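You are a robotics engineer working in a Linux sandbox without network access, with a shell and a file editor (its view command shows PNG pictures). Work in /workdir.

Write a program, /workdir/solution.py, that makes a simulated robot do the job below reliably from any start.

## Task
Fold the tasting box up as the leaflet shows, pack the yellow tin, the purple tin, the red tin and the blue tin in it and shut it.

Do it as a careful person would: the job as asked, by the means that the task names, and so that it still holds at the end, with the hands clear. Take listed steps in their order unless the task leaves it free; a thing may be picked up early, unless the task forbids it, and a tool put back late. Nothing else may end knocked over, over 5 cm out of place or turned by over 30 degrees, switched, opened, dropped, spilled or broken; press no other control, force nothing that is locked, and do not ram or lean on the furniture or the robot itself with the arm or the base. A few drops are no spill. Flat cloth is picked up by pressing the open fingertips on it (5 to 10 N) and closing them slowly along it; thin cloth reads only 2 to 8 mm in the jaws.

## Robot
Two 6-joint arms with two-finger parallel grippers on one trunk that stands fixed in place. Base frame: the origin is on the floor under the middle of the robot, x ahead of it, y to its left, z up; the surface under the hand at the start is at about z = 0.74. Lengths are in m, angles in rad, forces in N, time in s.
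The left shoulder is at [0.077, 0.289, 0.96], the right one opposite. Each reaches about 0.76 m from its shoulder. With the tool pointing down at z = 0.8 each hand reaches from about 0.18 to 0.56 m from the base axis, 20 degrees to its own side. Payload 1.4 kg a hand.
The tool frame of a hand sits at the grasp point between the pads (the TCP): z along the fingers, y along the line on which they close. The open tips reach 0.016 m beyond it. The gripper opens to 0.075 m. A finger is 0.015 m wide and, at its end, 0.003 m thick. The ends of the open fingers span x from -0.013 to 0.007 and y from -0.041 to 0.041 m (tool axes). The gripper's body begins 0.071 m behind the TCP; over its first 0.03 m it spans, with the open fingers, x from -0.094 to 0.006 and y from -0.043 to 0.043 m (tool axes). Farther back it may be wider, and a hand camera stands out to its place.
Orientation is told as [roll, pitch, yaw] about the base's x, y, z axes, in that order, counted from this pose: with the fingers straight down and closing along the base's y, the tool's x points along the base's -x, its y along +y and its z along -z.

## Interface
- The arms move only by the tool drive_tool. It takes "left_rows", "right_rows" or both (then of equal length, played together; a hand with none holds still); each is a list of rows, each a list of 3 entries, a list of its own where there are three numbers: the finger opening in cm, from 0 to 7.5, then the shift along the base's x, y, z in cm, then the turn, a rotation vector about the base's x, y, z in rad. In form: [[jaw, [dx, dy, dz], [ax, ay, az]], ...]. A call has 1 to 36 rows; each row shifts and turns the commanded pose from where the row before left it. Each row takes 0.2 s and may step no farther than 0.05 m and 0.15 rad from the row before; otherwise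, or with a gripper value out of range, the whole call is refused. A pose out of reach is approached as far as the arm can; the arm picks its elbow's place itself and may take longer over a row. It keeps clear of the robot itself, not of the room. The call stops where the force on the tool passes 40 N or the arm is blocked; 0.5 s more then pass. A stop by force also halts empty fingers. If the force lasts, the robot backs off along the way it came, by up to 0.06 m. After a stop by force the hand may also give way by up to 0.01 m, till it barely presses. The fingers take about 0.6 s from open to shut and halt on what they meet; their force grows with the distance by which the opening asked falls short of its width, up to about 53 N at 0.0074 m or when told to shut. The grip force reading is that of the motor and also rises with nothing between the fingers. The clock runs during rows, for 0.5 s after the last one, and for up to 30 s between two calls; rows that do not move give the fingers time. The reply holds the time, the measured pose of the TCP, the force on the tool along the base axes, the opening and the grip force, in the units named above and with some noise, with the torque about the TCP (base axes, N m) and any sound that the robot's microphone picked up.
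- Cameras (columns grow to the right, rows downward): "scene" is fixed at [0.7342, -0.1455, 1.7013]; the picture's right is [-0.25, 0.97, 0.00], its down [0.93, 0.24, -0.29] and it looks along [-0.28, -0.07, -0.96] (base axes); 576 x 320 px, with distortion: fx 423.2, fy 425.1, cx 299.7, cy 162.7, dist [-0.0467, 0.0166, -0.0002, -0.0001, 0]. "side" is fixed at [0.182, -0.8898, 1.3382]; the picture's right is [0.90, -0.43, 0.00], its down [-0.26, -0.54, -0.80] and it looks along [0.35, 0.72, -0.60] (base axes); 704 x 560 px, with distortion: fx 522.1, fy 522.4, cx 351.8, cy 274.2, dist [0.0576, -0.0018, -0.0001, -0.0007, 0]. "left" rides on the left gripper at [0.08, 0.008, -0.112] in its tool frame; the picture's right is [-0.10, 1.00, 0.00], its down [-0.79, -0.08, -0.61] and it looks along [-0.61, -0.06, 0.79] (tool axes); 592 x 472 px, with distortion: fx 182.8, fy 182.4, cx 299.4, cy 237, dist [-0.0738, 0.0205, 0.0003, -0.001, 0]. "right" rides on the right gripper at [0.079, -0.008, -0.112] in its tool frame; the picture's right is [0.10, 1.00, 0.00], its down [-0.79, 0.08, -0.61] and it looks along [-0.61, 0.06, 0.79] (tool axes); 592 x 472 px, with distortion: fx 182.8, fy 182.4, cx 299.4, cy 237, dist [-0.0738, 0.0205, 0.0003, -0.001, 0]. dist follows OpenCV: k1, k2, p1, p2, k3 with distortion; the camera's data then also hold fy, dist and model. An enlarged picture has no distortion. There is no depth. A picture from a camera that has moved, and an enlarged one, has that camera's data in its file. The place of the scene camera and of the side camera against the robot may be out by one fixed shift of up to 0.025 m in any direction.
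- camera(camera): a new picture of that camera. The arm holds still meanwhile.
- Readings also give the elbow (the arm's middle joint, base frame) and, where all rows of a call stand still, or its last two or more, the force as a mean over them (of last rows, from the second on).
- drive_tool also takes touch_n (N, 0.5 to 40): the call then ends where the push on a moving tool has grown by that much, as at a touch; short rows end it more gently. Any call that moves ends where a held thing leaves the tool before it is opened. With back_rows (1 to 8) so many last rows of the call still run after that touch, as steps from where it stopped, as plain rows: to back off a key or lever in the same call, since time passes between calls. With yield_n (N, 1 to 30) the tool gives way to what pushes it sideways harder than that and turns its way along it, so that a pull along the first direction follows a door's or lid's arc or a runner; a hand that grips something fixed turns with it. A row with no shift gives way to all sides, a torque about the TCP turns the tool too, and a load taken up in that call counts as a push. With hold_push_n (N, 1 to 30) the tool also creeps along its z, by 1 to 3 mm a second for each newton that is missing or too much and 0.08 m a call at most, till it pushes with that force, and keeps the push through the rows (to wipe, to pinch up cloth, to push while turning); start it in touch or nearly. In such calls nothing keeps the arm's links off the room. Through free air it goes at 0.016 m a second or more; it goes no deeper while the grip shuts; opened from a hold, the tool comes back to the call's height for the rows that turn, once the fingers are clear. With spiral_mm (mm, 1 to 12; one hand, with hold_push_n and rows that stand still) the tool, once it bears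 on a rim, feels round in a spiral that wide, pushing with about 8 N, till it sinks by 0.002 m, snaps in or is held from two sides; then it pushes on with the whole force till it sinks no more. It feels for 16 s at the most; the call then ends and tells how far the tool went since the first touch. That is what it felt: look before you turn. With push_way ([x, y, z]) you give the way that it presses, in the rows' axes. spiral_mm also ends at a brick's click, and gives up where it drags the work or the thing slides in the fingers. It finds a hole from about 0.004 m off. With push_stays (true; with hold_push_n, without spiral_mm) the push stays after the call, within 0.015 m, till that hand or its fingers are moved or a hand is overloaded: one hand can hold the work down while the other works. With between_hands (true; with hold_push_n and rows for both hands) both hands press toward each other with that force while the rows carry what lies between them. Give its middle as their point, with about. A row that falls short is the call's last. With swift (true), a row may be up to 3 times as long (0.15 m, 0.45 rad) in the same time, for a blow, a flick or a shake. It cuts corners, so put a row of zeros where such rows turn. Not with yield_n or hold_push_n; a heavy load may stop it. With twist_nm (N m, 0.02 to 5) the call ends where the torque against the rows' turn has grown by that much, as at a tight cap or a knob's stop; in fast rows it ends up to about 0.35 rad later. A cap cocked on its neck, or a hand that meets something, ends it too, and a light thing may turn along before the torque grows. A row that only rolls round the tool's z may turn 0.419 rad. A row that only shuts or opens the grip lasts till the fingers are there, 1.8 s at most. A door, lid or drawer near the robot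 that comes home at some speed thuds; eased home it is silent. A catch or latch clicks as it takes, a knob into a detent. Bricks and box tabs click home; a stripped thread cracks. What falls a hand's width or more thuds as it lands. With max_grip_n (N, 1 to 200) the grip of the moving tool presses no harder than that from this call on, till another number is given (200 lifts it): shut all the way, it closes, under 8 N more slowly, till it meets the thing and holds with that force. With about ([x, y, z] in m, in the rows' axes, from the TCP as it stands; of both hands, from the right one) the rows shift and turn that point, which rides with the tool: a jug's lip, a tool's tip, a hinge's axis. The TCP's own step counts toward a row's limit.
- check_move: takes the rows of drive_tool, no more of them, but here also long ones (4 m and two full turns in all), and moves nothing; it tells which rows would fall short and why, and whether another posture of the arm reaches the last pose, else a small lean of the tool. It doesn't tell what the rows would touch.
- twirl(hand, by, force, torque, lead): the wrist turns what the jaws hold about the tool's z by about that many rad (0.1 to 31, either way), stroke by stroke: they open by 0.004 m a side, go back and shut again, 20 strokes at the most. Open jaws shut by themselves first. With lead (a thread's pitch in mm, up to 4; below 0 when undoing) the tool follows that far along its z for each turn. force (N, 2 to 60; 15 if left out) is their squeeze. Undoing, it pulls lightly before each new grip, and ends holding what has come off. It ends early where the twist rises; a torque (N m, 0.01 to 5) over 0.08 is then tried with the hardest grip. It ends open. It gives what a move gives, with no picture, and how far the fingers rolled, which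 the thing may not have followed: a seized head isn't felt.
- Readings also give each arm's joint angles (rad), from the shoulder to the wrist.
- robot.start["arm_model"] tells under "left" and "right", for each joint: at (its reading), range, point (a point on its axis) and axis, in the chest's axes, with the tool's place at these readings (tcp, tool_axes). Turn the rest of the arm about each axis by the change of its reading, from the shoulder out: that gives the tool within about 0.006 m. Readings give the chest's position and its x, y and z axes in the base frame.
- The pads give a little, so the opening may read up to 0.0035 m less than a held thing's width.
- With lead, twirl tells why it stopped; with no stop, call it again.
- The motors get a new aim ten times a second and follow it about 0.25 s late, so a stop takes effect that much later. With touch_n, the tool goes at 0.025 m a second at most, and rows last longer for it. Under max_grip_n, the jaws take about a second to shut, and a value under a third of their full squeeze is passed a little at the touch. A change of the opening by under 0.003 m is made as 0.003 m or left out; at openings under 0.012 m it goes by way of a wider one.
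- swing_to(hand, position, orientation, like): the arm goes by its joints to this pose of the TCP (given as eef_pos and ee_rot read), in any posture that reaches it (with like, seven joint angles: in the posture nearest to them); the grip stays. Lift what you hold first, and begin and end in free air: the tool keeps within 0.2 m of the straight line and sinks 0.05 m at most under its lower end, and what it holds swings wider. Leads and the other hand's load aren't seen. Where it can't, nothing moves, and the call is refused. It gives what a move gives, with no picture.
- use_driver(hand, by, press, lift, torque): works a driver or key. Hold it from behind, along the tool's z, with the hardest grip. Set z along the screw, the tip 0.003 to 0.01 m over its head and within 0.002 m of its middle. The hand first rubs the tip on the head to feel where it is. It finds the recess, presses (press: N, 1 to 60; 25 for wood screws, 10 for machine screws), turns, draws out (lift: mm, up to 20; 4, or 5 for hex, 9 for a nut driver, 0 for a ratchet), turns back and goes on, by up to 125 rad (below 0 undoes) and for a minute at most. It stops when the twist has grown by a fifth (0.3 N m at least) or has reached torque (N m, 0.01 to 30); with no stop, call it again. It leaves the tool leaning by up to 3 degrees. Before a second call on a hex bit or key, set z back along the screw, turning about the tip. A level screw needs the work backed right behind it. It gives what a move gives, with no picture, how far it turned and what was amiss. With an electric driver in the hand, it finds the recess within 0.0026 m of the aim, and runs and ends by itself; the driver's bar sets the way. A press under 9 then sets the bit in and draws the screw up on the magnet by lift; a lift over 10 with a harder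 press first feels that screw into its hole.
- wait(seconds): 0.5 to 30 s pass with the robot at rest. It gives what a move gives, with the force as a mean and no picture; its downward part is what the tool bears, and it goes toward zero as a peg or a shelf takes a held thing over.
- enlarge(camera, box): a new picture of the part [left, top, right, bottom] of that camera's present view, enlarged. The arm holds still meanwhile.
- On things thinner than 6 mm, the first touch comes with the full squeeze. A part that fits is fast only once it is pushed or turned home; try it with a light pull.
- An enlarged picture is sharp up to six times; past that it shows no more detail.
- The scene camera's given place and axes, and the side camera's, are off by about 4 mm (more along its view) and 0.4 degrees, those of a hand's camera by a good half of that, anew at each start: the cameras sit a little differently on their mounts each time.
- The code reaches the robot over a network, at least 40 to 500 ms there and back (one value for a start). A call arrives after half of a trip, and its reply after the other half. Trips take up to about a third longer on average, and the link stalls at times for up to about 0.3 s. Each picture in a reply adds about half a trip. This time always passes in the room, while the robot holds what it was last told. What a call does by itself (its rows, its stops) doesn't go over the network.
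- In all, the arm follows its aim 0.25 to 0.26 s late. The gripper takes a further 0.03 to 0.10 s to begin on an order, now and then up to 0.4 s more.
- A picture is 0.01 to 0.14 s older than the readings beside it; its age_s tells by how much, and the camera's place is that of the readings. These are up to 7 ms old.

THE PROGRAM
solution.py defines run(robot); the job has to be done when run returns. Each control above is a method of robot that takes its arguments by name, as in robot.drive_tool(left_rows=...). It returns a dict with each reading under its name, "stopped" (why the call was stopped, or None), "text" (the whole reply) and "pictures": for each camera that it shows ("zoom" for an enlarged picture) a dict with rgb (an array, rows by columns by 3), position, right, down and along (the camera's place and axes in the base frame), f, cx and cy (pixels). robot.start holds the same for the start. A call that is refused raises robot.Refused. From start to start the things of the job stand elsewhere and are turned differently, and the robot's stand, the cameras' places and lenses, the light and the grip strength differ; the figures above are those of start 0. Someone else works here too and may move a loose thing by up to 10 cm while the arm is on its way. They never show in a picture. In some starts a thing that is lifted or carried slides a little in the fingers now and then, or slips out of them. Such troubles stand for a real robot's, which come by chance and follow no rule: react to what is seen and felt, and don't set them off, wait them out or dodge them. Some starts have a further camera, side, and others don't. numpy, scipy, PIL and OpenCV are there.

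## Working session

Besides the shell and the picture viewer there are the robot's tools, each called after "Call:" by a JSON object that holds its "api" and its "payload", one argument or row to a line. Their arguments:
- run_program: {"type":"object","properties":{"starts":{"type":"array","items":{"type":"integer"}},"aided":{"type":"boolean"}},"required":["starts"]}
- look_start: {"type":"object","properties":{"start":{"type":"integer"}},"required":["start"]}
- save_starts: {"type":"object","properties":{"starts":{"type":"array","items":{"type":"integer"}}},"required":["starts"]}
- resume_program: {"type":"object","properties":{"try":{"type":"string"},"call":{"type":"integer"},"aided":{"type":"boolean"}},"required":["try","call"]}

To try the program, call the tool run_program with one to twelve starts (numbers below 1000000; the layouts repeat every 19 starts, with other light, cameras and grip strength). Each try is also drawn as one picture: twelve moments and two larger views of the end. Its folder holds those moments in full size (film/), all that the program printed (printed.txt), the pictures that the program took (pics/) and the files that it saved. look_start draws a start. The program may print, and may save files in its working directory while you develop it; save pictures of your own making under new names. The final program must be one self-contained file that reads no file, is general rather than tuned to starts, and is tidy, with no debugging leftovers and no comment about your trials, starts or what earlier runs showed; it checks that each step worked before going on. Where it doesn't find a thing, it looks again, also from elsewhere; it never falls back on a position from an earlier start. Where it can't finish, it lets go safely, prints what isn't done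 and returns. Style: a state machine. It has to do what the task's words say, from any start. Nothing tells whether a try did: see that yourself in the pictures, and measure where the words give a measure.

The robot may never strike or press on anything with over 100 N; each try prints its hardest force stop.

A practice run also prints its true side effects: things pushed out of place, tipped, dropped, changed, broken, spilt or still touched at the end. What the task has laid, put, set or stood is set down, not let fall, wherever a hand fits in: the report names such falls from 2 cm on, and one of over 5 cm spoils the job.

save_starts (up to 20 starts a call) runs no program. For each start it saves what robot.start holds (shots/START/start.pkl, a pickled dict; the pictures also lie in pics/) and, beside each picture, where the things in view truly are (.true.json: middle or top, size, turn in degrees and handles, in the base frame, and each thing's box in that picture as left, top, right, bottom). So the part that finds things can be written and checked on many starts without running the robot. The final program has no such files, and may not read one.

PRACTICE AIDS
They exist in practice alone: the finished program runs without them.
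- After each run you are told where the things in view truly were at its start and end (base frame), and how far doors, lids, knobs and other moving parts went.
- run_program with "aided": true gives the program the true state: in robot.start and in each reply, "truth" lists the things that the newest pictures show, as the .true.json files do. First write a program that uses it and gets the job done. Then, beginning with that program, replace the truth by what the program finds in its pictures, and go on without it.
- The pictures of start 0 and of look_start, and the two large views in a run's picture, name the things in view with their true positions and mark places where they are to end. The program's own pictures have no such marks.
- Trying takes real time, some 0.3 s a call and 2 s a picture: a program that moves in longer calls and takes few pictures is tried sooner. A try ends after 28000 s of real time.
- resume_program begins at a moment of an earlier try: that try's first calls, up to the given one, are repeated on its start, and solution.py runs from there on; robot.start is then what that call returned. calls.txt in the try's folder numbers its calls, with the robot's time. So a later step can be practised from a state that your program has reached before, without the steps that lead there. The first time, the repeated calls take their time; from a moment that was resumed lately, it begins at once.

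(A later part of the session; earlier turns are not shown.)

```bash
cd /workdir; cat src/g_hands.py src/i_job.py
```

```text
# ---------------------------------------------------------------- getting about, and moving things

RESTS = {"left": Pose([0.27, 0.3, 0.92], DOWN), "right": Pose([0.3, -0.44, 0.92], DOWN)}
TIN_GRIP, FULL_GRIP, NARROW = 31, 200, 0.058
SLIDING = 0.35


class Hands:
    """Moves that all steps use."""

    def __init__(self, robot):
        self.body = Body(robot)
        self.left, self.right = self.body.arms
        self.eyes, self.table, self.berths, self.held = Eyes(self.body), None, {}, None
        self.tins = self.eyes.tins

    @property
    def box(self):
        return self.eyes.box

    def expect(self, doubt, angles):
        """These creases should now stand at about these angles (degrees; None for where they were)."""
        for name, angle in angles.items():
            self.eyes.belief.expect(name, self.box.folds[name] / DEG if angle is None else angle, doubt)

    def fold(self, name):
        return self.box.folds[name] / DEG

    def see(self, arm, leeway=0.025):
        """Looks at the box with a hand's camera, or else with the scene camera; it has to be where it was."""
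        before = self.box
        if not (self.eyes.look(arm) or self.eyes.look()):
            raise Trouble("the box is not in sight")
        self.eyes.follow_tins()
        shift, yaw = before.distance(self.box)
        if shift > leeway or yaw > 8 * leeway:
            raise Trouble("the box has moved")

    def clearance(self, arm, pose, jaw, above=0.0):
        """The least distance from an arm at a pose to all else, without its parts that are lower than above."""
        balls, other = arm.balls(pose, jaw), self.body.other(arm)
        balls = balls[balls[:, 2] - balls[:, 3] > TABLE + above] if above else balls
        least = min(gap_between(balls, other.balls(other.aim, other.jaw)), gap_to_tins(balls, self.tins.values()),
                    0.02 * arm.ease(pose, jaw) + 0.015, (balls[:, 2] - balls[:, 3]).min() - TABLE)
        return min(least, self.box.gap(balls), self.table.gap(balls).min()) if self.table else least

    def room(self, arm, poses, jaw):
        """How freely an arm takes some poses, with regard to the robot and the leaflet; ample from 1 on."""
        return min(arm.room(poses, jaw), *(self.table.gap(arm.balls(pose, jaw)).min() / 0.012 for pose in poses))

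    def travel(self, arm, aim, jaw=None):
        """Queues the clearest of some ways to aim."""
        jaw = arm.jaw if jaw is None else jaw

        def way(lift):
            stops = [arm.aim] + [arm.eased(pose.shifted(lift * Z)) for pose in (arm.aim, aim) if lift] + [aim]
            return [pose for start, end in zip(stops, stops[1:]) for pose in arm.joint_path(start, end)]

        best = (np.inf, way(0))
        for lift in (0, 0.03, 0.06, 0.1, 0.15):
            if best[0] > lift / 10 and all(arm.margin(arm.eased(pose.shifted(lift * Z))) > 0 for pose in (arm.aim, aim)):
                poses = way(lift)
                cost = lift / 10 + sum(max(0, 1 - self.clearance(arm, pose, jaw) / 0.02) ** 2 for pose in poses[:-1])
                best = min(best, (cost, poses), key=lambda pair: pair[0])
        arm.follow(best[1], jaw).afloat = True
        return arm

    def hover(self, arm, jaw=None):
        """Takes a hand over its end of the box."""
        self.travel(arm, fingertips(self.box, arm, (130 * arm.side, 0, 118), 13), jaw).go(max_grip_n=FULL_GRIP)

    def rest(self, arm):
        if max(arm.aim.distance(RESTS[arm.name])) > 0.01:
            self.travel(arm, RESTS[arm.name], OPEN).go(max_grip_n=FULL_GRIP)

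    @staticmethod
    def land(arm, pose, press, point=TIP * Z):
        arm.to(pose, speed=0.016).to(push=-press * Z, point=point).go()

    @staticmethod
    def lift_off(arm):
        arm.to(push=0).to(arm.aim.back(0.02)).rise(0.06).go()

    def hold_down(self, arm, stage, press):
        pose = fingertips(self.box, arm, *HOLDS[stage])
        self.travel(arm, pose.shifted(0.09 * Z), 0).go(max_grip_n=FULL_GRIP)
        arm.to(pose.shifted(0.009 * Z), speed=0.08).go()
        self.land(arm, pose, press)
        miss = arm.now.tip - arm.aim.tip
        if miss[2] > 0.015:
            raise Trouble("the %s hand met something over the base" % arm.name)
        arm.by(miss * [0.5, 0.5, 0])

    def let_go(self):
        """Sets down what is held, and takes both hands off the work."""
        for arm in self.body.arms:
            arm.relax()
        if self.held:
            self.set_down()
        for arm in (self.right, self.left):
            try:
                arm.to(jaw=min(OPEN, arm.gap + 0.012), rows=4)
                if self.clearance(arm, arm.aim, arm.jaw) < 0.02:
                    away = np.clip(0.05 - gap_to_trunk(arm.balls(arm.aim, arm.jaw)), 0, 0.02) * X
                    arm.to(arm.eased(arm.aim.back(0.06).shifted(away)), speed=0.06)
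                arm.go(max_grip_n=FULL_GRIP)
                self.rest(arm)
            except Trouble:
                arm.relax()

    # ------------------------------------------------------------ tins

    def holds_tin(self):
        return 0.028 < self.left.gap < 0.054 and self.left.grip > 8

    def set_down(self):
        """Lowers the tin in the left hand onto what is under it."""
        left, self.held = self.left, None
        try:
            while self.holds_tin() and left.aim.tip[2] > TABLE + 0.008 and (left.now.tip - left.aim.tip)[2] < 0.005:
                left.by(-min(0.012, left.aim.tip[2] - TABLE - 0.007) * Z, speed=0.02).go()
        except Trouble:
            left.relax()

    def tin_yaw(self, colour, place, lean, jaw):
        """The merit and the yaw of the best hold round a tin at a place."""
        others = [each for name, each in self.tins.items() if name != colour]
        best = (-np.inf, 0.0)
        for yaw in np.array(sorted(range(-110, 111, 10), key=abs)) * DEG:
            pose, cost = tin_hold(self.left, place, yaw, lean), 0.05 * abs(yaw)
            merit = min(1, self.left.ease(pose, jaw), self.left.ease(pose.shifted(0.072 * Z), jaw)) if 1 - cost > best[0] else -np.inf
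            if merit - cost > max(best[0], -1):
                balls = self.left.balls(pose, jaw)
                merit = min(merit, (self.table.gap(balls).min() - 0.005) / 0.012, gap_to_tins(balls, others) / 0.012,
                            self.box.gap(balls) / 0.011, ((balls[:, 2] - balls[:, 3]).min() - TABLE) / 0.008)
            best = max(best, (merit - cost, yaw))
        return best

    def plan_carry(self, colour, goal):
        """The merit of the best way to take a tin to a goal, with the hand's lean and its first and last yaw."""
        best = (-np.inf, 0.0, 0.0, 0.0)
        for lean in np.array(sorted(range(-30, 51, 5), key=abs)) * DEG:
            cost = 0.3 * abs(lean)
            if 1 - cost > best[0]:
                there, last = self.tin_yaw(colour, goal, lean, NARROW)
                if there - cost > best[0]:
                    here, first = self.tin_yaw(colour, self.tins[colour], lean, 0.07)
                    best = max(best, (min(here, there) - cost, lean, first, last))
        return best

    def seek_tins(self, colours):
        """Looks for tins, from one place after another."""
        missing = set(colours)
        for place in (None, (0.3, 0.25), (0.42, 0.16), (0.34, 0.02), (0.24, 0.36), (0.46, 0.3), (0.36, -0.1)):
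            if place:
                self.travel(self.left, self.left.eased(Pose([*place, 0.92], DOWN)), OPEN).go(max_grip_n=FULL_GRIP)
            for camera in (None, self.left) if place else (None,):
                missing -= set(self.eyes.spot_tins(self.eyes.view(camera), missing))
                if not missing:
                    return
        raise Trouble("the %s tin is not in sight" % min(missing))

    def pick(self, colour, goal):
        """Takes a tin up; gives the hand's lean, its yaw at the goal, and how much higher it holds the tin than meant."""
        left = self.left
        for _ in range(4):
            if colour not in self.tins:
                self.seek_tins([colour])
            planned = self.tins[colour]
            merit, lean, first, last = self.plan_carry(colour, goal)
            if merit < -0.6:
                raise Trouble("the %s tin is out of reach" % colour)
            grasp = tin_hold(left, planned, first, lean)
            self.travel(left, grasp.shifted(0.072 * Z), OPEN).to(grasp.shifted(0.04 * Z)).stay(0.4).go(max_grip_n=FULL_GRIP)
            if not self.eyes.spot_tins(self.eyes.view(left), [colour], 0.4):
                del self.tins[colour]
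            elif np.linalg.norm(self.tins[colour] - planned) < 0.022:
                grasp = tin_hold(left, self.tins[colour], first, lean)
                left.to(grasp.shifted(0.035 * Z), rows=2).to(grasp, jaw=0.07, speed=0.05).go()
                if (left.now.tip - grasp.tip)[2] < 0.009:
                    left.clamp(TIN_GRIP)
                    if self.holds_tin():
                        self.held = self.tins.pop(colour)
                        return lean, last, (left.now.tip - grasp.tip)[2]
                left.stay(0.6, jaw=OPEN).by(0.04 * Z)
            left.rise(0.03).go(max_grip_n=FULL_GRIP)
        raise Trouble("the %s tin could not be gripped" % colour)

    def carry(self, colour, goal, height):
        """Takes a tin to the place that goal gives, this high over the table."""
        left = self.left
        lean, yaw, higher = self.pick(colour, goal())

        def over(rise):
            return tin_hold(left, goal(), yaw, lean).shifted((higher + rise) * Z)

        left.by(height * Z, speed=0.08).swing(over(height - 0.003)).stay(0.4).go(carrying=True)
        if height > 0.06 and self.holds_tin():
            self.see(left, 0.03)
        left.to(over(height - 0.008), rows=2).to(over(0.009), speed=0.05).to(over(0), speed=0.016).to(push=-3 * Z)
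        left.go(carrying=True)
        if not self.holds_tin():
            raise Trouble("the %s tin slipped" % colour)
        if (left.now.tip - left.aim.tip)[2] > 0.016:
            self.eyes.belief.moved(0.005)
            left.to(push=0).to(over(height - 0.003), speed=0.06).stay(0.4).go(carrying=True)
            self.see(left, 0.03)
            left.to(over(0.009), speed=0.05).to(over(0), speed=0.016).to(push=-3 * Z).go(carrying=True)
        self.held, self.tins[colour] = None, goal()
        left.to(push=0, jaw=NARROW, rows=3).by(0.072 * Z, speed=0.07).go(max_grip_n=FULL_GRIP)
        self.eyes.spot_tins(self.eyes.view(left), [colour], 0.4)

    def needed_room(self, stage):
        """Balls over all that the box and the left hand will sweep from a stage on."""
        stages = STAGES[STAGES.index(stage):]
        stops = [self.box] + [self.box.place(*self.berths[each]) for each in stages]
        balls = [self.left.balls(pose, gap) for each, box in zip(stages, stops[1:])
                 for arm, gap, ways in stage_poses(self.body, box, each) if arm is self.left for way in ways for pose in way]
        for start, end in zip(stops, stops[1:]):
            for box in (start.toward(end, share) for share in np.linspace(0, 1, 2 + int(start.distance(end)[0] / 0.02))[1:]):
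                outline = box.rims()
                balls += [np.pad(np.vstack([outline, (outline + box.centre) / 2]) * [1, 1, 0] + TABLE * Z, ((0, 0), (0, 1))),
                          self.left.balls(fingertips(box, self.left, (130, 0, 3), 25), 0)]
        return np.vstack(balls)

    def park(self, colour, needed):
        """Sets a tin down on the table where it is not in the way and can be taken again."""
        places = square_grid(0.2, 0.0125) + [0.41, 0.25, TABLE]
        reach = np.linalg.norm((places - self.left.root)[:, :2], axis=1)
        spare = [self.table.margin(places) - 0.045, self.table.gap(np.pad(places, ((0, 0), (0, 1)))) - 0.065, 0.58 - reach, reach - 0.19,
                 [gap_to_tins(needed, [place]) - 0.024 for place in places],
                 [self.box.gap(np.array([[*place, TIN_RADIUS]])) - 0.02 for place in places]]
        spare += [np.linalg.norm(places - each, axis=1) - 0.075 for name, each in self.tins.items() if name != colour]
        costs = 0.15 * np.linalg.norm(places - self.tins[colour], axis=1) - np.minimum(np.min(spare, axis=0), 0.012) * 4
        best = (-np.inf, None)
        for _ in range(8):
            index = costs.argmin()
            if costs[index] < 0.12 and best[0] < 0.4:
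                best = max(best, (self.plan_carry(colour, places[index])[0], index))
                costs[np.linalg.norm(places - places[index], axis=1) < 0.03] = np.inf
        if best[0] < -0.6:
            return False
        self.carry(colour, lambda: places[best[1]], 0.048)
        return True

    def clear_tins(self, stage):
        """Parks the tins that are in the way of a stage or the later ones."""
        for _ in range(8):
            if len(self.tins) < len(TINS):
                self.seek_tins(set(TINS) - set(self.tins))
            needed = self.needed_room(stage)
            gaps = sorted((gap_to_tins(needed, [place]), colour) for colour, place in self.tins.items())
            if gaps[0][0] > 0.008:
                return
            self.rest(self.right)
            if not any(self.park(colour, needed) for gap, colour in gaps if gap <= 0.008):
                break
        raise Trouble("there is no room for the tins")

    # ------------------------------------------------------------ the box as a whole

    def drag_track(self, arm, goal, spots):
        """The merit and the poses of the best fingertip track along which a hand can draw the box to a goal."""
        boxes, best = [self.box.toward(goal, share) for share in np.linspace(0, 1, 9)], (-np.inf, None)
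        for rank, (u, lean) in enumerate((u, lean) for lean in (10, 25, 40) for u in spots):
            track = [Pose.of_tip(box.at(u, 0, 3), leaning(boxes[4], arm, lean)) for box in boxes]
            merit = min(1, arm.room([track[0].shifted(0.05 * Z)] + track[::4]), self.clearance(arm, track[0], 0, 0.015) / 0.01,
                        self.table.margin(np.array([track[0].tip, track[-1].tip])).min() / 0.02) - 0.02 * rank
            best = max(best, (merit, track), key=lambda pair: pair[0])
        return best

    def drag(self, goal):
        """Draws the box over the table under the fingertips of both hands, or of the right one where the left falls short."""
        left, right, press = self.left, self.right, 8
        self.travel(left, RESTS["left"].shifted(-0.08 * Y), 0).go(max_grip_n=FULL_GRIP)
        tracks = {right: self.drag_track(right, goal, (-170, -115, -230, -45))[1]}
        self.travel(right, tracks[right][0].shifted(0.07 * Z), 0).go(max_grip_n=FULL_GRIP)
        merit, track = self.drag_track(left, goal, (115, 150, 50) if self.fold("inner wall") < 5 else (115, 50))
        if merit > 0.1:
            tracks[left] = track
            self.travel(left, track[0].shifted(0.07 * Z)).go()
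        else:
            goal = goal.place(*goal.centre[:2], self.box.yaw)
            tracks[right] = self.drag_track(right, goal, (-45, -115, 0))[1]
        for arm, track in tracks.items():
            arm.to(track[0].shifted(0.07 * Z)).to(track[0].shifted(0.01 * Z), speed=0.08)
        self.body.go()
        for arm, track in tracks.items():
            arm.to(track[0], speed=0.016).to(push=-press * Z)
        self.body.go()
        rows = int(max(track[0].distance(track[1])[0] for track in tracks.values()) / 0.012) + 1
        for arm, track in tracks.items():
            miss, way = (arm.now.tip - track[0].tip) * [1, 1, 0], track[-1].tip - track[-2].tip
            pull = SLIDING * press * way / (np.linalg.norm(way) + 0.5 * MM)
            for pose in track[1:]:
                arm.to(pose.shifted(miss), push=pull - press * Z, rows=rows, speed=np.inf)
        self.eyes.belief.moved(0.008, 3 * DEG, (*goal.centre[:2], goal.yaw))
        self.body.go()
        for _ in range(2):
            for arm in tracks:
                arm.to(push=arm.push + arm.shortfall(2) * [1, 1, 0], rows=3)
            self.body.go()
        for arm in tracks:
            arm.to(arm.now, push=-2 * Z, rows=3).to(push=0).rise(0.1)
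        self.body.go()
        self.see(left if left in tracks else right, np.inf)

    def make_room(self, stage):
        """Brings the box to its berth for a stage, with the tins out of the way."""
        for attempt in range(5):
            self.clear_tins(stage)
            goal = self.box.place(*self.berths[stage])
            (shift, yaw), ease = self.box.distance(goal), stage_ease(self.body, self.table, self.box, stage)
            enough = min(0.6, stage_ease(self.body, self.table, goal, stage) - 0.2) - 0.15 * attempt
            if shift < 0.005 and yaw < 1.5 * DEG or ease > enough and shift < 0.016 + 0.003 * attempt and yaw < (4 + attempt) * DEG:
                return
            self.drag(goal)
        raise Trouble("the box could not be brought within reach")


# ---------------------------------------------------------------- the job

class State(enum.Enum):
    SURVEY = "finding the blank and the tins"
    RIGHT_SIDE = "raising the right side"
    LEFT_SIDE = "raising the left side"
    BACK_EARS = "folding the back ears in"
    FRONT_EARS = "folding the front ears in"
    FRONT_WALL = "folding the front wall over and locking it"
    PACK = "packing the tins"
    LID = "raising the back wall and the lid"
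    WINGS = "folding the wings in"
    TUCK = "folding the tuck in"
    SHUT = "shutting the lid"
    DONE = "done"


SPOTS = {"yellow": (-33, -33), "purple": (-33, 33), "red": (29, -33), "blue": (29, 33)}
SURVEYS = [((0.29, 0.2, 0.9), (0.31, -0.2, 0.9)), ((0.24, 0.36, 0.93), (0.27, -0.4, 0.93)), ((0.4, 0.2, 0.92), (0.38, -0.12, 0.92))]
ATTEMPTS = 4


class Job(Folder):
    """The state machine: each state does one step, checks it and gives the next state."""

    def __init__(self, robot):
        super().__init__(robot)
        self.state, self.failures = State.SURVEY, dict.fromkeys(State, 0)

    def run(self):
        while self.state is not State.DONE:
            try:
                self.state = getattr(self, self.state.name.lower())()
            except Trouble as trouble:
                self.failures[self.state] += 1
                self.let_go()
                if self.failures[self.state] >= ATTEMPTS * (2 if self.state in (State.RIGHT_SIDE, State.PACK) else 1):
                    states = list(State)
                    print("Stopped: %s. Not done: %s." % (trouble, "; ".join(each.value for each in states[states.index(self.state):-1])))
                    return
                self.take_stock()
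        print("The box is folded, packed and shut.")

    def take_stock(self):
        """After trouble: the box may have moved, and the creases in hand may stand anyhow."""
        if self.state is State.SURVEY:
            return
        loose = {State.RIGHT_SIDE: carried_by("right side"), State.LEFT_SIDE: carried_by("left side"),
                 State.BACK_EARS: ("left back ear", "right back ear"), State.FRONT_EARS: ("left front ear", "right front ear"),
                 State.FRONT_WALL: FRONT, State.PACK: ()}.get(self.state, carried_by("back wall"))
        self.eyes.belief.moved(0.01, 3 * DEG)
        self.expect(20, dict.fromkeys(loose))
        for arm in (None, self.left, self.right):
            self.eyes.look(arm)
            self.eyes.follow_tins()
        if self.state in (State.RIGHT_SIDE, State.LEFT_SIDE):
            self.berths = plan_berths(self.body, self.table)

    def survey(self):
        views, found = [], False
        self.eyes.belief.forget(Belief.BOX, [0.02, 0.02, 0.1])
        for places in [None] + SURVEYS:
            for arm, place in zip(self.body.arms, places or ()):
                self.travel(arm, Pose(place, DOWN), OPEN).go()
            for arm in (None, self.right, self.left):
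                found = self.eyes.look(arm, *(() if found else (0.24, 64 * DEG))) or found
                self.eyes.spot_tins(self.eyes.seen, TINS if arm is not self.right else set(TINS) - set(self.tins))
                views.append(self.eyes.seen)
            if places and found and len(self.tins) == len(TINS):
                break
        if not found:
            raise Trouble("the blank is not in sight")
        if len(self.tins) < len(TINS):
            self.seek_tins(set(TINS) - set(self.tins))
        self.table = Table([self.eyes.belief.placed(view) for view in views], self.box, list(self.tins.values()))
        self.berths = plan_berths(self.body, self.table)
        return State.RIGHT_SIDE

    def side(self, name):
        self.make_room(name)
        self.travel(self.left, fingertips(self.box, self.left, (200, 0, 130), 20)).go()
        for flap in STAGES[:2] if self.berths["left side"] == self.berths[name] else (name,):
            if self.fold(flap) <= 7:
                self.lift_flap(flap, 23)
        for top in (158, 163):
            if self.fold(name) < 87:
                self.raise_side(name, top)
        if self.fold(name) < 80:
            raise Trouble("the %s does not stay up" % name)

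    def right_side(self):
        self.side("right side")
        return State.LEFT_SIDE

    def left_side(self):
        self.side("left side")
        return State.BACK_EARS

    def ears(self, stage, arm):
        holder, names = self.body.other(arm), ["%s %s" % (hand, stage[:-1]) for hand in ("left", "right")]
        self.make_room(stage)
        self.hover(arm)
        self.hover(holder, OPEN)
        self.see(holder)
        self.hold_down(holder, stage, 18)
        for name in names:
            for top in (147, 153):
                if self.fold(name) < 78:
                    self.fold_ear(arm, name, top * DEG)
        self.lift_off(holder)
        if min(self.fold(name) for name in names) < 70:
            raise Trouble("the %s do not stay in" % stage)

    def back_ears(self):
        self.ears("back ears", self.right)
        return State.FRONT_EARS

    def front_ears(self):
        self.ears("front ears", self.left)
        return State.FRONT_WALL

    def front_wall(self):
        self.make_room("front wall")
        if sum(self.fold(name) for name in FRONT) < 10:
            self.rest(self.left)
            self.lift_flap("inner wall", 38)
        self.hold_down(self.right, "front wall", 25)
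        clicks = self.body.clicks
        for along in (0, 40, -40) if self.roll_front() else ():
            if along == 0 or self.body.clicks < clicks + 2:
                self.press_wall_top(along)
        self.lift_off(self.right)
        if self.body.clicks < clicks + 2:
            self.expect(20, dict.fromkeys(FRONT, 60))
            raise Trouble("the tabs did not click home")
        self.expect(0.5, dict.fromkeys(FRONT + ("left side", "right side", "left front ear", "right front ear"), 90))
        self.hover(self.left, OPEN)
        self.see(self.left)
        return State.PACK

    def packed(self, colour):
        return colour in self.tins and np.linalg.norm((self.tins[colour] - self.box.at(*SPOTS[colour]))[:2]) < 0.013

    def pack(self):
        self.rest(self.right)
        for colour, spot in SPOTS.items():
            for _ in range(3):
                if self.packed(colour):
                    break
                if colour not in self.tins:
                    self.seek_tins([colour])
                if self.plan_carry(colour, self.box.at(*spot, 3))[0] < 0:
                    self.park(colour, self.needed_room("front wall"))
                self.carry(colour, lambda: self.box.at(*spot, 3), 0.072)
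        self.travel(self.left, fingertips(self.box, self.left, (10, 0, 120), 10), OPEN).go(max_grip_n=FULL_GRIP)
        self.see(self.left)
        self.eyes.spot_tins(self.eyes.seen, TINS, 0.4)
        if not all(self.packed(colour) for colour in TINS):
            raise Trouble("not all tins are in their places")
        self.tins.clear()
        return State.LID

    def lid(self):
        self.slide()
        self.hold_front()
        if self.fold("back wall") + self.fold("lid") < 8:
            self.lift_flap("tuck", 38)
        if self.fold("back wall") + self.fold("lid") < 48:
            self.raise_lid()
        if self.fold("back wall") + self.fold("lid") < 48:
            raise Trouble("the lid does not stay up")
        return State.WINGS

    def wings(self):
        self.slide()
        self.hold_front()
        for name in WINGS:
            for least in (86, 84, 80):
                if self.fold(name) < least:
                    self.fold_wing(name)
            if self.fold(name) < 78:
                raise Trouble("the %s does not stay in" % name)
        return State.TUCK

    def tuck(self):
        self.slide()
        self.press_front()
        for least in (44, 40):
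            if self.fold("tuck") < least:
                self.fold_tuck()
        if self.fold("tuck") < 35:
            raise Trouble("the tuck does not stay in")
        return State.SHUT

    def shut(self):
        self.slide()
        self.press_front()
        self.raise_back()
        self.bring_lid_over()
        self.tuck_in()
        self.expect(3, {"back wall": 88, "tuck": 86})
        self.expect(15, {"lid": 90})
        self.rest(self.right)
        self.see(self.left)
        if self.fold("back wall") + self.fold("lid") < 173:
            raise Trouble("the lid does not stay shut")
        self.rest(self.left)
        return State.DONE


def run(robot):
    Job(robot).run()
```

```bash
cd /workdir; cat src/h_folds.py
```

```text
# ---------------------------------------------------------------- folding

class Folder(Hands):
    """The strokes that fold the box. A crease keeps about two thirds of its bend, so each is bent far past its place."""

    def meet_edge(self, crease, inside, gap):
        """Sets the right hand down astride a flat flap and closes it till the outer pad is on the flap's edge."""
        arm, level = self.right, -np.arcsin(CARD / gap) - 1 * DEG
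        arm.to(crease.pose(inside, 0.011, level, gap), jaw=gap, speed=0.07).go(max_grip_n=FULL_GRIP)
        miss = inside - crease.read(arm.now, gap)[0]
        self.land(arm, crease.pose(inside + miss / 2, CARD - MM, level, gap), 24, crease.finger(gap, 0.55))
        inside, height, _ = crease.read(arm.now, gap)
        crease.place = crease.place + (height - CARD) * Z
        for gap in np.arange(min(gap - 4 * MM, crease.length + inside + MM), crease.length - 12 * MM, -3.5 * MM):
            arm.to(crease.pose(inside, CARD - MM / 2, level, gap), jaw=gap, point=crease.finger(gap, 0.6), rows=2).go()
            if arm.grip > 3:
                return True
        return False

    def lift_flap(self, name, roll):
        """Lifts a flap off the table: one fingertip pins the card inside the crease while the hand rolls the edge up."""
        arm = self.right
        for attempt in range(5):
            self.travel(arm, arm.eased(Crease(self.box, name).pose(0.02, 0.07, LEVEL, OPEN)), OPEN).go(max_grip_n=FULL_GRIP)
            self.see(arm)
            if self.fold(name) > 7:
                return
            crease = Crease(self.box, name)
            start = min(19 * MM, OPEN - crease.length - 6 * MM)
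            if attempt < 4 and self.meet_edge(crease, start, min(OPEN, crease.length + start + 9 * MM)):
                gap, count = arm.gap, int(0.9 * roll)
                inside = crease.read(arm.now, gap)[0]
                for t in np.arange(1, count + 1) / count:
                    pose = crease.pose(inside - 2 * MM * t, CARD, LEVEL + t * (roll * DEG - LEVEL), gap - 4 * MM * t * (roll / 20) ** 2)
                    arm.to(pose, jaw=crease.length - 10 * MM, push=-24 * Z, point=crease.finger(gap, min(1, 0.7 + 3 * t)))
                arm.stay(1.2).go(max_grip_n=15)
            if attempt < 4:
                inside, _, rolled = crease.read(arm.now, arm.gap)
                arm.to(crease.pose(inside + 4 * MM, CARD + 2 * MM, rolled, OPEN), jaw=OPEN, push=0, rows=3)
                arm.to(arm.eased(crease.pose(start, 0.06, LEVEL, OPEN))).go(max_grip_n=FULL_GRIP)
                self.expect(7, {name: 0.5 * roll})
                self.eyes.belief.moved()
        raise Trouble("the %s stays flat" % name)

    def push_over(self, name, top):
        """A fingertip of the right hand gets under a side and pushes it up and over, while the left holds the base."""
        arm, holder, crease, rest = self.right, self.left, Crease(self.box, name), self.box.folds[name]
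        point, hold, radius = crease.finger(PUSHING_GAP, -1), holder.push, crease.length - 16 * MM

        def step(place, inward, downward, rows=1):
            arm.to(crease.pushing(*place), push=-inward * crease.out - downward * Z, point=point, rows=rows, speed=np.inf)
            holder.to(push=hold + 0.5 * inward * crease.out, rows=rows)

        edge = crease.face(crease.length, rest)[0]
        if rest < 40 * DEG:
            arm.to(crease.pushing(edge - 9 * MM, 0.05)).to(crease.pushing(edge - 9 * MM, 0.01), speed=0.08).go(max_grip_n=FULL_GRIP)
            self.land(arm, crease.pushing(edge - 9 * MM, -2 * MM), 3, point)
            if crease.reached(arm.now)[1] > 0.012:
                raise Trouble("the finger landed on the %s" % name)
            if self.table.margin(arm.aim.p + arm.aim.R @ point) > 0.005:
                crease.place = crease.place + (crease.reached(arm.now)[1] - MM) * Z
            step((edge, 2 * MM), 2, 0, 3)
            depth = crease.face(crease.length, rest)[1] - 2 * MM
            for angle in np.linspace(rest, np.arcsin(min(1, (radius + depth) / crease.length)), 9)[1:]:
                step(crease.face(crease.length, angle) - [0, depth], 4.5, 0)
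        else:
            outside = min(edge, 0) - 12 * MM
            arm.to(crease.pushing(outside, radius + 0.04)).to(crease.pushing(outside, radius), speed=0.08).go(max_grip_n=FULL_GRIP)
        inward = 0.65 * crease_moment(90 * DEG) / radius
        step((-2 * MM, radius), inward, 4, 6)
        arm.go()
        inward -= 0.13 / MM * max(0, crease.reached(arm.now)[0] + 2 * MM)
        for _ in range(6):
            step((12 * MM, radius - MM), inward, 2, 4)
            arm.go()
            got = crease.reached(arm.now)
            if got[0] > 7 * MM:
                break
            inward += 1.2
        inward += 0.13 / MM * (12 * MM - got[0])
        radius = np.hypot(*got)
        first = np.arctan2(got[1], -got[0]) + CARD / 2 / radius
        for angle in np.linspace(first, top, 10)[1:]:
            place, across = crease.face(radius, angle), np.interp(angle, [first, top], [inward, 4])
            downward = np.clip((crease_moment(angle) - across * place[1]) / max(place[0], MM), 2, 18)
            step(place, across, downward)
        arm.go()
        for _ in range(2):
            got = crease.reached(arm.now)
            place = (got[0], got[0] * np.tan(np.pi - top) - CARD / 2 / np.cos(top))
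            downward = np.clip(downward + 1.0 / MM * (got[1] - place[1]), 4, 26)
            step(place, across, downward, 2)
            step(place, across, downward, 9)
            arm.go()
        for share in np.linspace(1, 0, 9)[1:]:
            step(crease.face(radius, 90 * DEG + share * (top - 90 * DEG)), share * across, share * downward)
        arm.by(0.008 * crease.out).by(0.05 * Z).go()

    def raise_side(self, name, top):
        self.travel(self.right, Crease(self.box, name).pushing(-0.037, 0.075), PUSHING_GAP).go(max_grip_n=FULL_GRIP)
        self.hold_down(self.left, name, 28)
        self.see(self.right)
        self.push_over(name, top * DEG)
        self.eyes.belief.moved()
        self.expect(10, {name: 91})
        self.expect(12, {name.replace("side", end): -30 for end in ("front ear", "back ear")})
        self.right.swing(Pose.of_tip(self.box.at(-60, 0, 105), self.right.aim.R))
        self.lift_off(self.left)
        self.see(self.right)

    def swing_flap(self, arm, holds, top, rest, grip):
        """Pinches a flap, bends it to top, holds it there and lets it go at rest; holds gives the pose for an angle."""
        first, hold = holds
        if not 0.0012 < arm.to(hold(first), jaw=0.012, rows=5).clamp(grip) < 0.012:
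            raise Trouble("the %s hand missed the flap" % arm.name)
        for angle in np.linspace(first, top, int((top - first) / (7 * DEG)) + 2)[1:]:
            arm.to(hold(angle), spin=np.inf)
        arm.stay(4).go()
        for angle in np.linspace(top, rest, 7)[1:]:
            arm.to(hold(angle), spin=0.7)
        arm.stay(0.4, jaw=0.03)

    def fold_ear(self, arm, name, top):
        side, rest = PANEL[name].parent, self.box.folds[name]

        def hold(angle, flip, lean):
            return flap_hold(self.box.folded({side: min(86 * DEG, self.box.folds[side] + 3 * DEG)}), name, angle, flip, lean)

        def merit(way):
            poses = [hold(angle, *way[1:]) for angle in np.linspace(way[0], top, 6)]
            gap = self.box.folded({side: 86 * DEG}).gap(arm.balls(poses[-1], CARD), [side])
            return min(1, self.room(arm, [poses[0].back(0.025)] + poses, 0.02), 1 + gap / 0.004) - (way[0] - rest) / 2

        first, flip, lean = max(((rest + ahead * DEG, flip, lean * DEG) for ahead in (0, 15, 30, 40, 50, 58) for lean in (0, 12, -12, 24)
                                 for flip in (1, -1)), key=merit)

        def start():
            return Pose.of_tip(flap_hold(self.box, name, self.box.folds[name], flip, lean).tip, hold(first, flip, lean).R)

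        self.travel(arm, arm.eased(start().back(0.045)), 0.04 + 0.03 * np.sin(first - rest)).go(max_grip_n=FULL_GRIP)
        self.see(arm)
        arm.to(arm.eased(start().back(0.04))).to(start(), speed=0.06).go()
        self.swing_flap(arm, (first, lambda angle: hold(angle, flip, lean)), top, 88 * DEG, 25)
        arm.to(arm.eased(arm.aim.back(0.025))).rise(0.03).go(max_grip_n=FULL_GRIP)
        self.expect(10, {name: 86})
        self.expect(4, {side: None})
        self.see(self.body.other(arm))

    def roll_front(self):
        """The left hand gets under the inner wall, rolls the front wall up and over, and draws the inner wall in."""
        left = self.left
        self.travel(left, astride(self.box, (190, 60), 38, 0), 0).go(max_grip_n=FULL_GRIP)
        self.see(left)
        box = self.box
        left.to(astride(box, (200, 12), 36, 0), speed=0.08).go()
        self.land(left, astride(box, (198, 1), 36, 0), 2)
        left.to(astride(box, (180, 2), 36, 0), push=-Z - 2 * box.u, speed=0.04)
        for inner, lean, gap, inward, upward in [
                ((166, 14), 40, 0, 3.5, 0.5), ((150, 36), 48, 0, 3.5, 0.6), ((128, 62), 55, 25, 3.3, 0.5), ((101, 80), 55, 50, 2.8, -0.8),
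                ((66, 87), 55, 50, 2, -0.5), ((43, 68), 42, 56, 3, -3), ((39, 53), 24, 52, 3, -5), ((42, 38), 8, 47, 2, -6),
                ((52, 23), 0, 36, 0, -6)]:
            left.to(astride(box, inner, lean, gap), jaw=gap * MM, push=upward * Z - inward * box.u, speed=0.04, spin=0.35)
        left.stay(0.6).go()
        for inner, lean, gap, upward in [((59, 19), 0, 26, -3), ((62, 18), 0, 21, 0), ((66, 18), -1, 17, 2)]:
            left.to(astride(box, inner, lean, gap), jaw=gap * MM, push=upward * Z, rows=5).go()
        return self.seat_tabs()

    def seat_tabs(self):
        """Pinches the inner wall home; then the inner finger alone bears out and down on it till the tabs sink in their slots."""
        left, right, box = self.left, self.right, self.box
        for grip in (12, 22, 30, 40):
            if left.gap > 0.0115:
                left.to(astride(box, (72, 18), 0, 10), jaw=0, push=0, rows=8).go(max_grip_n=grip)
        home, clicks, hold = 0.0065 < left.gap < 0.0125, self.body.clicks, right.push
        left.to(astride(box, (73, 14), -6, 22), jaw=0.022, point=np.array([0, -0.011, TIP]), rows=4).go(max_grip_n=FULL_GRIP)
        for outward in (8, 13, 17, 20, 22, 10, 0) if home else ():
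            if outward == 0 or self.body.clicks < clicks + 2:
                left.to(push=outward * (box.u - 0.45 * Z), rows=8)
                right.to(push=hold - 0.6 * outward * box.u, rows=8).go()
        left.to(astride(box, (66, 20), 0, 26)).to(left.aim.back(0.05)).go()
        return home

    def press_wall_top(self, along):
        """Presses the inner wall down with the shut fingertips, so far (mm) along the wall from its middle."""
        left, shift = self.left, along * MM * self.box.v
        left.to(astride(self.box, (75, 70), 0, 0).shifted(shift), jaw=0, rows=5)
        left.to(astride(self.box, (75, 60), 0, 0).shifted(shift), speed=0.05).go(max_grip_n=FULL_GRIP)
        self.land(left, astride(self.box, (75, 54), 0, 0).shifted(shift), 4)
        left.to(push=-12 * Z, rows=4).to(push=-23 * Z, rows=6).stay(0.6).go()
        left.to(push=0).to(left.aim.back(0.02)).go()

    def hold_front(self):
        """The left hand pinches the front wall and holds the box down by it."""
        left = self.left
        if left.grip > 15 and 0.005 < left.gap < 0.014:
            return
        self.travel(left, astride(self.box, (63, 78), 0, 30), 0.03).go(max_grip_n=FULL_GRIP)
        self.see(left)
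        left.to(astride(self.box, (63, 70), 0, 30)).to(astride(self.box, (63, 39), 0, 30), speed=0.05)
        if not 0.005 < left.clamp(40) < 0.014:
            raise Trouble("the left hand missed the front wall")
        left.by((left.now.tip - left.aim.tip) * [1, 1, 0], push=-10 * Z).go()

    def watch_lid(self):
        self.travel(self.right, self.right.eased(fingertips(self.box, self.right, (-280, 0, 230), 25)), OPEN).go(max_grip_n=FULL_GRIP)
        self.see(self.right)

    def slide(self):
        """Moves the box by its front wall to where the lid can be reached all round."""
        left, berth = self.left, self.berths["lid"]
        for attempt in range(4):
            shift, yaw = self.box.distance(self.box.place(*berth))
            if shift < 0.012 + 0.003 * attempt and yaw < (4 + attempt) * DEG:
                return
            self.rest(self.right)
            self.hold_front()
            box, goal, grip = self.box, self.box.place(*berth), left.aim
            left.to(push=-Z)
            for each in (box.toward(goal, share) for share in np.arange(1, 7) / 6):
                pose = grip.turned((each.yaw - box.yaw) * Z, box.centre).shifted(each.centre - box.centre)
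                left.to(pose, push=1.2 * unit(goal.centre - box.centre) - Z, speed=0.05)
            self.eyes.belief.moved(0.008, 3 * DEG, berth)
            left.to(push=-Z, rows=3).go()
            left.by((left.now.tip - left.aim.tip) * [1, 1, 0], push=-10 * Z).go()
            self.watch_lid()
        raise Trouble("the box could not be brought within reach")

    def raise_lid(self):
        """The right hand gets under the tuck, lifts the lid and bends it and the back wall up."""
        right, box = self.right, self.box

        def under(angle, radius, lean):
            return fingertips(box, right, (-81.5 - radius * np.cos(angle * DEG), 0, 1.5 + radius * np.sin(angle * DEG)), lean)

        def on_lid(wall, lid, along, off=0):
            point = box.folded({"back wall": wall * DEG, "lid": lid * DEG}).point("lid", -131.5 - along, 0, -2 - off)
            return Pose.of_tip(point, leaning(box, right, 52))

        def push(wall, lid, along, rub=0.0):
            slope, force = (wall + lid) * DEG, crease_moment(wall * DEG) / (along * MM + 0.05 * np.cos(lid * DEG))
            return force * ((np.sin(slope) + rub * np.cos(slope)) * box.u + (np.cos(slope) - rub * np.sin(slope)) * Z)

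        self.travel(right, under(14, 270, 40), 0).to(under(2.5, 261, 42), speed=0.08).go(max_grip_n=FULL_GRIP)
        self.land(right, under(0, 260, 42), 2)
        right.to(under(0.2, 228, 45), push=box.u - Z, speed=0.04)
        for step in [(5, 4, 172), (12, 10, 172), (21, 17, 172), (30, 25, 172), (38, 32, 170), (35, 35, 110, 0.8), (33, 37, 55, 0.8)]:
            right.to(on_lid(*step[:3]), push=push(*step), speed=0.07)
        for step in [(50, 36, 55), (66, 37, 55), (81, 38, 55)]:
            right.to(on_lid(*step), push=push(*step), speed=0.05)
        right.stay(3).go()
        right.to(on_lid(62, 27, 55), push=push(25, 27, 55), speed=0.05).to(on_lid(44, 17, 55, 8), push=0, speed=0.05)
        right.to(right.aim.back(0.11)).to(right.eased(fingertips(box, right, (-300, 0, 150), 45))).go()
        self.expect(5, {"back wall": 20, "lid": 41, "tuck": None})
        self.watch_lid()

    def fold_wing(self, name):
        right, box, rest = self.right, self.box, self.box.folds[name]

        def reach(way):
            """How good a way is, and how far it bends the wing."""
            first, flip, lean = way
            last, least = rest, 1
            for angle in np.linspace(first, 157 * DEG, 16):
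                pose = flap_hold(box, name, angle, flip, lean)
                poses, jaw = ([pose, right.eased(pose.back(0.07))], 0.06) if angle == first else ([pose], 0.01)
                merit = min(self.room(right, poses, jaw), 1 + box.gap(right.balls(pose, CARD), ["lid"]) / 0.004)
                if merit < 0.1:
                    break
                last, least = angle, min(least, merit)
            return last + 0.4 * least - 0.5 * (first - rest) - 0.2 * abs(lean - 24 * DEG), last

        first, flip, lean = way = max(((rest + ahead * DEG, flip, lean * DEG) for ahead in (0, 15, 30) for lean in (0, 12, 24)
                                       for flip in (1, -1)), key=reach)
        top = reach(way)[1]
        if top < first + 20 * DEG:
            raise Trouble("the %s is out of reach" % name)

        def hold(angle):
            return flap_hold(self.box, name, angle, flip, lean)

        def start():
            return Pose.of_tip(hold(self.box.folds[name]).tip, hold(first).R)

        self.travel(right, right.eased(start().back(0.085)), 0.06).to(right.eased(start().back(0.045))).go(max_grip_n=FULL_GRIP)
        self.see(right)
        right.to(right.eased(start().back(0.04))).to(start(), speed=0.06).go()
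        rest = max(rest, 0.63 * (top - 12 * DEG))
        self.swing_flap(right, (first, hold), top, rest, FULL_GRIP)
        right.to(right.eased(right.aim.back(0.04))).to(right.eased(right.aim.back(0.05))).go()
        self.expect(5, {name: rest / DEG})
        self.expect(3, {"back wall": None, "lid": None})
        self.expect(12, {"tuck": 5})
        self.see(right)

    def press_front(self):
        """The left hand holds the box down by the top of the front wall, leaning out of the lid's way."""
        left = self.left
        if left.push[2] < -20:
            return
        if left.grip > 15 and left.gap > 0.005:
            left.to(push=0).stay(0.4, jaw=0.03).by(0.03 * Z)
        else:
            self.travel(left, astride(self.box, (85, 85), 40, 30), 0.03).go(max_grip_n=FULL_GRIP)
            self.see(left)
        left.to(astride(self.box, (74, 62), 50, 0), jaw=0, rows=5).go(max_grip_n=FULL_GRIP)
        self.land(left, astride(self.box, (74, 47), 50, 0), 25)

    def fold_tuck(self):
        right = self.right
        self.travel(right, right.eased(tuck_hold(self.box).back(0.06)), 0.06).go(max_grip_n=FULL_GRIP)
        self.see(right)
        box = self.box
        first = np.array([box.folds[name] for name in LID])
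        top, rest = np.array([*(first[:2] - 11 * DEG), 104 * DEG]), np.array([*first[:2], 55 * DEG])
        right.to(right.eased(tuck_hold(box).back(0.04))).to(tuck_hold(box), speed=0.06)
        if not 0.0012 < right.clamp(40) < 0.012:
            raise Trouble("the right hand missed the tuck")
        for angles in np.linspace(first, top, 13)[1:]:
            right.to(tuck_hold(box.folded(dict(zip(LID, angles)))), spin=0.5)
        right.stay(1).go()
        for angles in np.linspace(top, rest, 7)[1:]:
            right.to(tuck_hold(box.folded(dict(zip(LID, angles)))), spin=0.5)
        right.stay(0.4, jaw=0.04).to(right.eased(right.aim.back(0.045))).rise(0.03).go(max_grip_n=FULL_GRIP)
        self.expect(6, {"tuck": 55})
        self.expect(4, {"back wall": None, "lid": None})
        self.watch_lid()

    def brace(self, inward, rows):
        """The left hand bears inward on the front wall's top, so that the box does not tip forward."""
        self.left.to(push=-25 * Z - inward * self.box.u, rows=rows)

    def raise_back(self):
        """The shut right hand gets under the back wall and stands it up."""
        right, box = self.right, self.box

        def under(u, z):
            return fingertips(box, right, (u, 0, z), 58)

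        self.travel(right, right.eased(under(-290, 120)), 0).to(under(-200, 38)).to(under(-155, 10), speed=0.06).go(max_grip_n=FULL_GRIP)
        self.land(right, under(-148, 0), 2)
        for u, z, forward, upward, rows in [(-122, 1, 1.5, -1, 4), (-117, 13, 2.5, 1, 5), (-109, 27, 4.2, 0.8, 5), (-97, 37, 5.5, 0.3, 5),
                                            (-85, 39, 7, 0, 5), (-85, 39, 7, 0, 15), (-100, 37, 2, 0, 4), (-120, 30, 0, 0, 3)]:
            right.to(under(u, z), push=forward * box.u + upward * Z, rows=rows)
            self.brace(5 + forward, rows)
            self.body.go()
        right.to(under(-160, 45)).go()
        self.expect(4, {"back wall": 48, "lid": None})

    def bring_lid_over(self):
        """The lower finger of the right hand holds the back wall up while the upper one tips the lid over the box."""
        right, box, gap = self.right, self.box, 0.07

        def behind(wall, lean):
            R = leaning(box, right, lean)
            return Pose.of_tip(box.folded({"back wall": wall * DEG}).point("back wall", -119.5, 0, 0) + R[:, 1] * gap / 2, R)

        right.to(behind(51, 77).back(0.05), jaw=gap).go(max_grip_n=FULL_GRIP)
        for wall, lean, forward, upward in [(51, 77, 0.5, 0), (62, 76, 2.2, 0), (74, 72, 4, 0), (86, 62, 6, -0.5), (90, 48, 7, -1),
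                                            (90, 35, 7, -2)]:
            right.to(behind(wall, lean), push=forward * box.u + upward * Z, point=np.array([0, -gap / 2, TIP]), speed=0.03, spin=0.3)
            self.brace(3 + forward, len(right.steps))
            self.body.go()
        right.stay(0.4).to(behind(85, 37), push=1.5 * box.u - 2 * Z, point=np.array([0, 0.01, TIP]), rows=4)
        self.brace(1.5, 6)
        self.body.go()
        self.eyes.belief.moved()
        self.expect(2, {"back wall": 86, "tuck": None})
        self.expect(5, {"lid": 69})

    def tuck_in(self):
        """The left hand bends the tuck in past the front wall and presses the lid down."""
        left, right = self.left, self.right
        left.to(push=0).to(left.aim.back(0.05), speed=0.05).to(astride(self.box, (110, 125), 40, 60), jaw=0.06).go(max_grip_n=FULL_GRIP)
        self.see(left)
        box = self.box
        opened = 180 - self.fold("back wall") - self.fold("lid")
        if not 12 < opened < 42:
            raise Trouble("the lid did not come over")
        pose, gap = corner_hold(box, opened * DEG, box.folds["tuck"])
        left.to(pose.back(0.03), jaw=gap).to(pose.back(0.006), speed=0.06).to(pose, speed=0.02).go()
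        high = np.clip(opened, 22, 28)
        for lid, tuck, push in [(high, 70, 2), (high, 85, 3.5), (high, 100, 4.5), (high, 115, 5.5), (high - 5, 115, 5.5), (15, 112, 5.5),
                                (11, 106, 5)]:
            pose, gap = corner_hold(box, lid * DEG, tuck * DEG)
            left.to(pose, jaw=gap, push=-push * (box.u + np.tan(lid * DEG) * Z) - Z, rows=6)
            right.to(push=0.9 * push * box.u - 2 * Z, point=np.array([0, -0.01, TIP]), rows=6)
            self.body.go()
        u, _, z = (box.folded({"lid": 169 * DEG - box.folds["back wall"]}).point("lid", -258.5, 0, 0) - box.centre) @ box.frames()[None][0] / MM
        left.to(astride(box, (u, z), 25, 42), jaw=0.042, push=-box.u - 2 * Z, point=np.array([0, -0.02, TIP]), rows=5)
        right.to(push=box.u - 2 * Z, rows=5)
        left.to(astride(box, (u + 2, 53), -8, 42), push=-5 * Z, rows=10).to(push=-12 * Z).stay(3).go()
        if (left.now.tip - left.aim.tip)[2] > 0.006:
            raise Trouble("the tuck did not go in")
        right.to(push=0).to(right.aim.back(0.04), speed=0.04).rise(0.06).go()
        left.to(push=0).to(left.aim.back(0.03), speed=0.04).rise(0.06).go()
```

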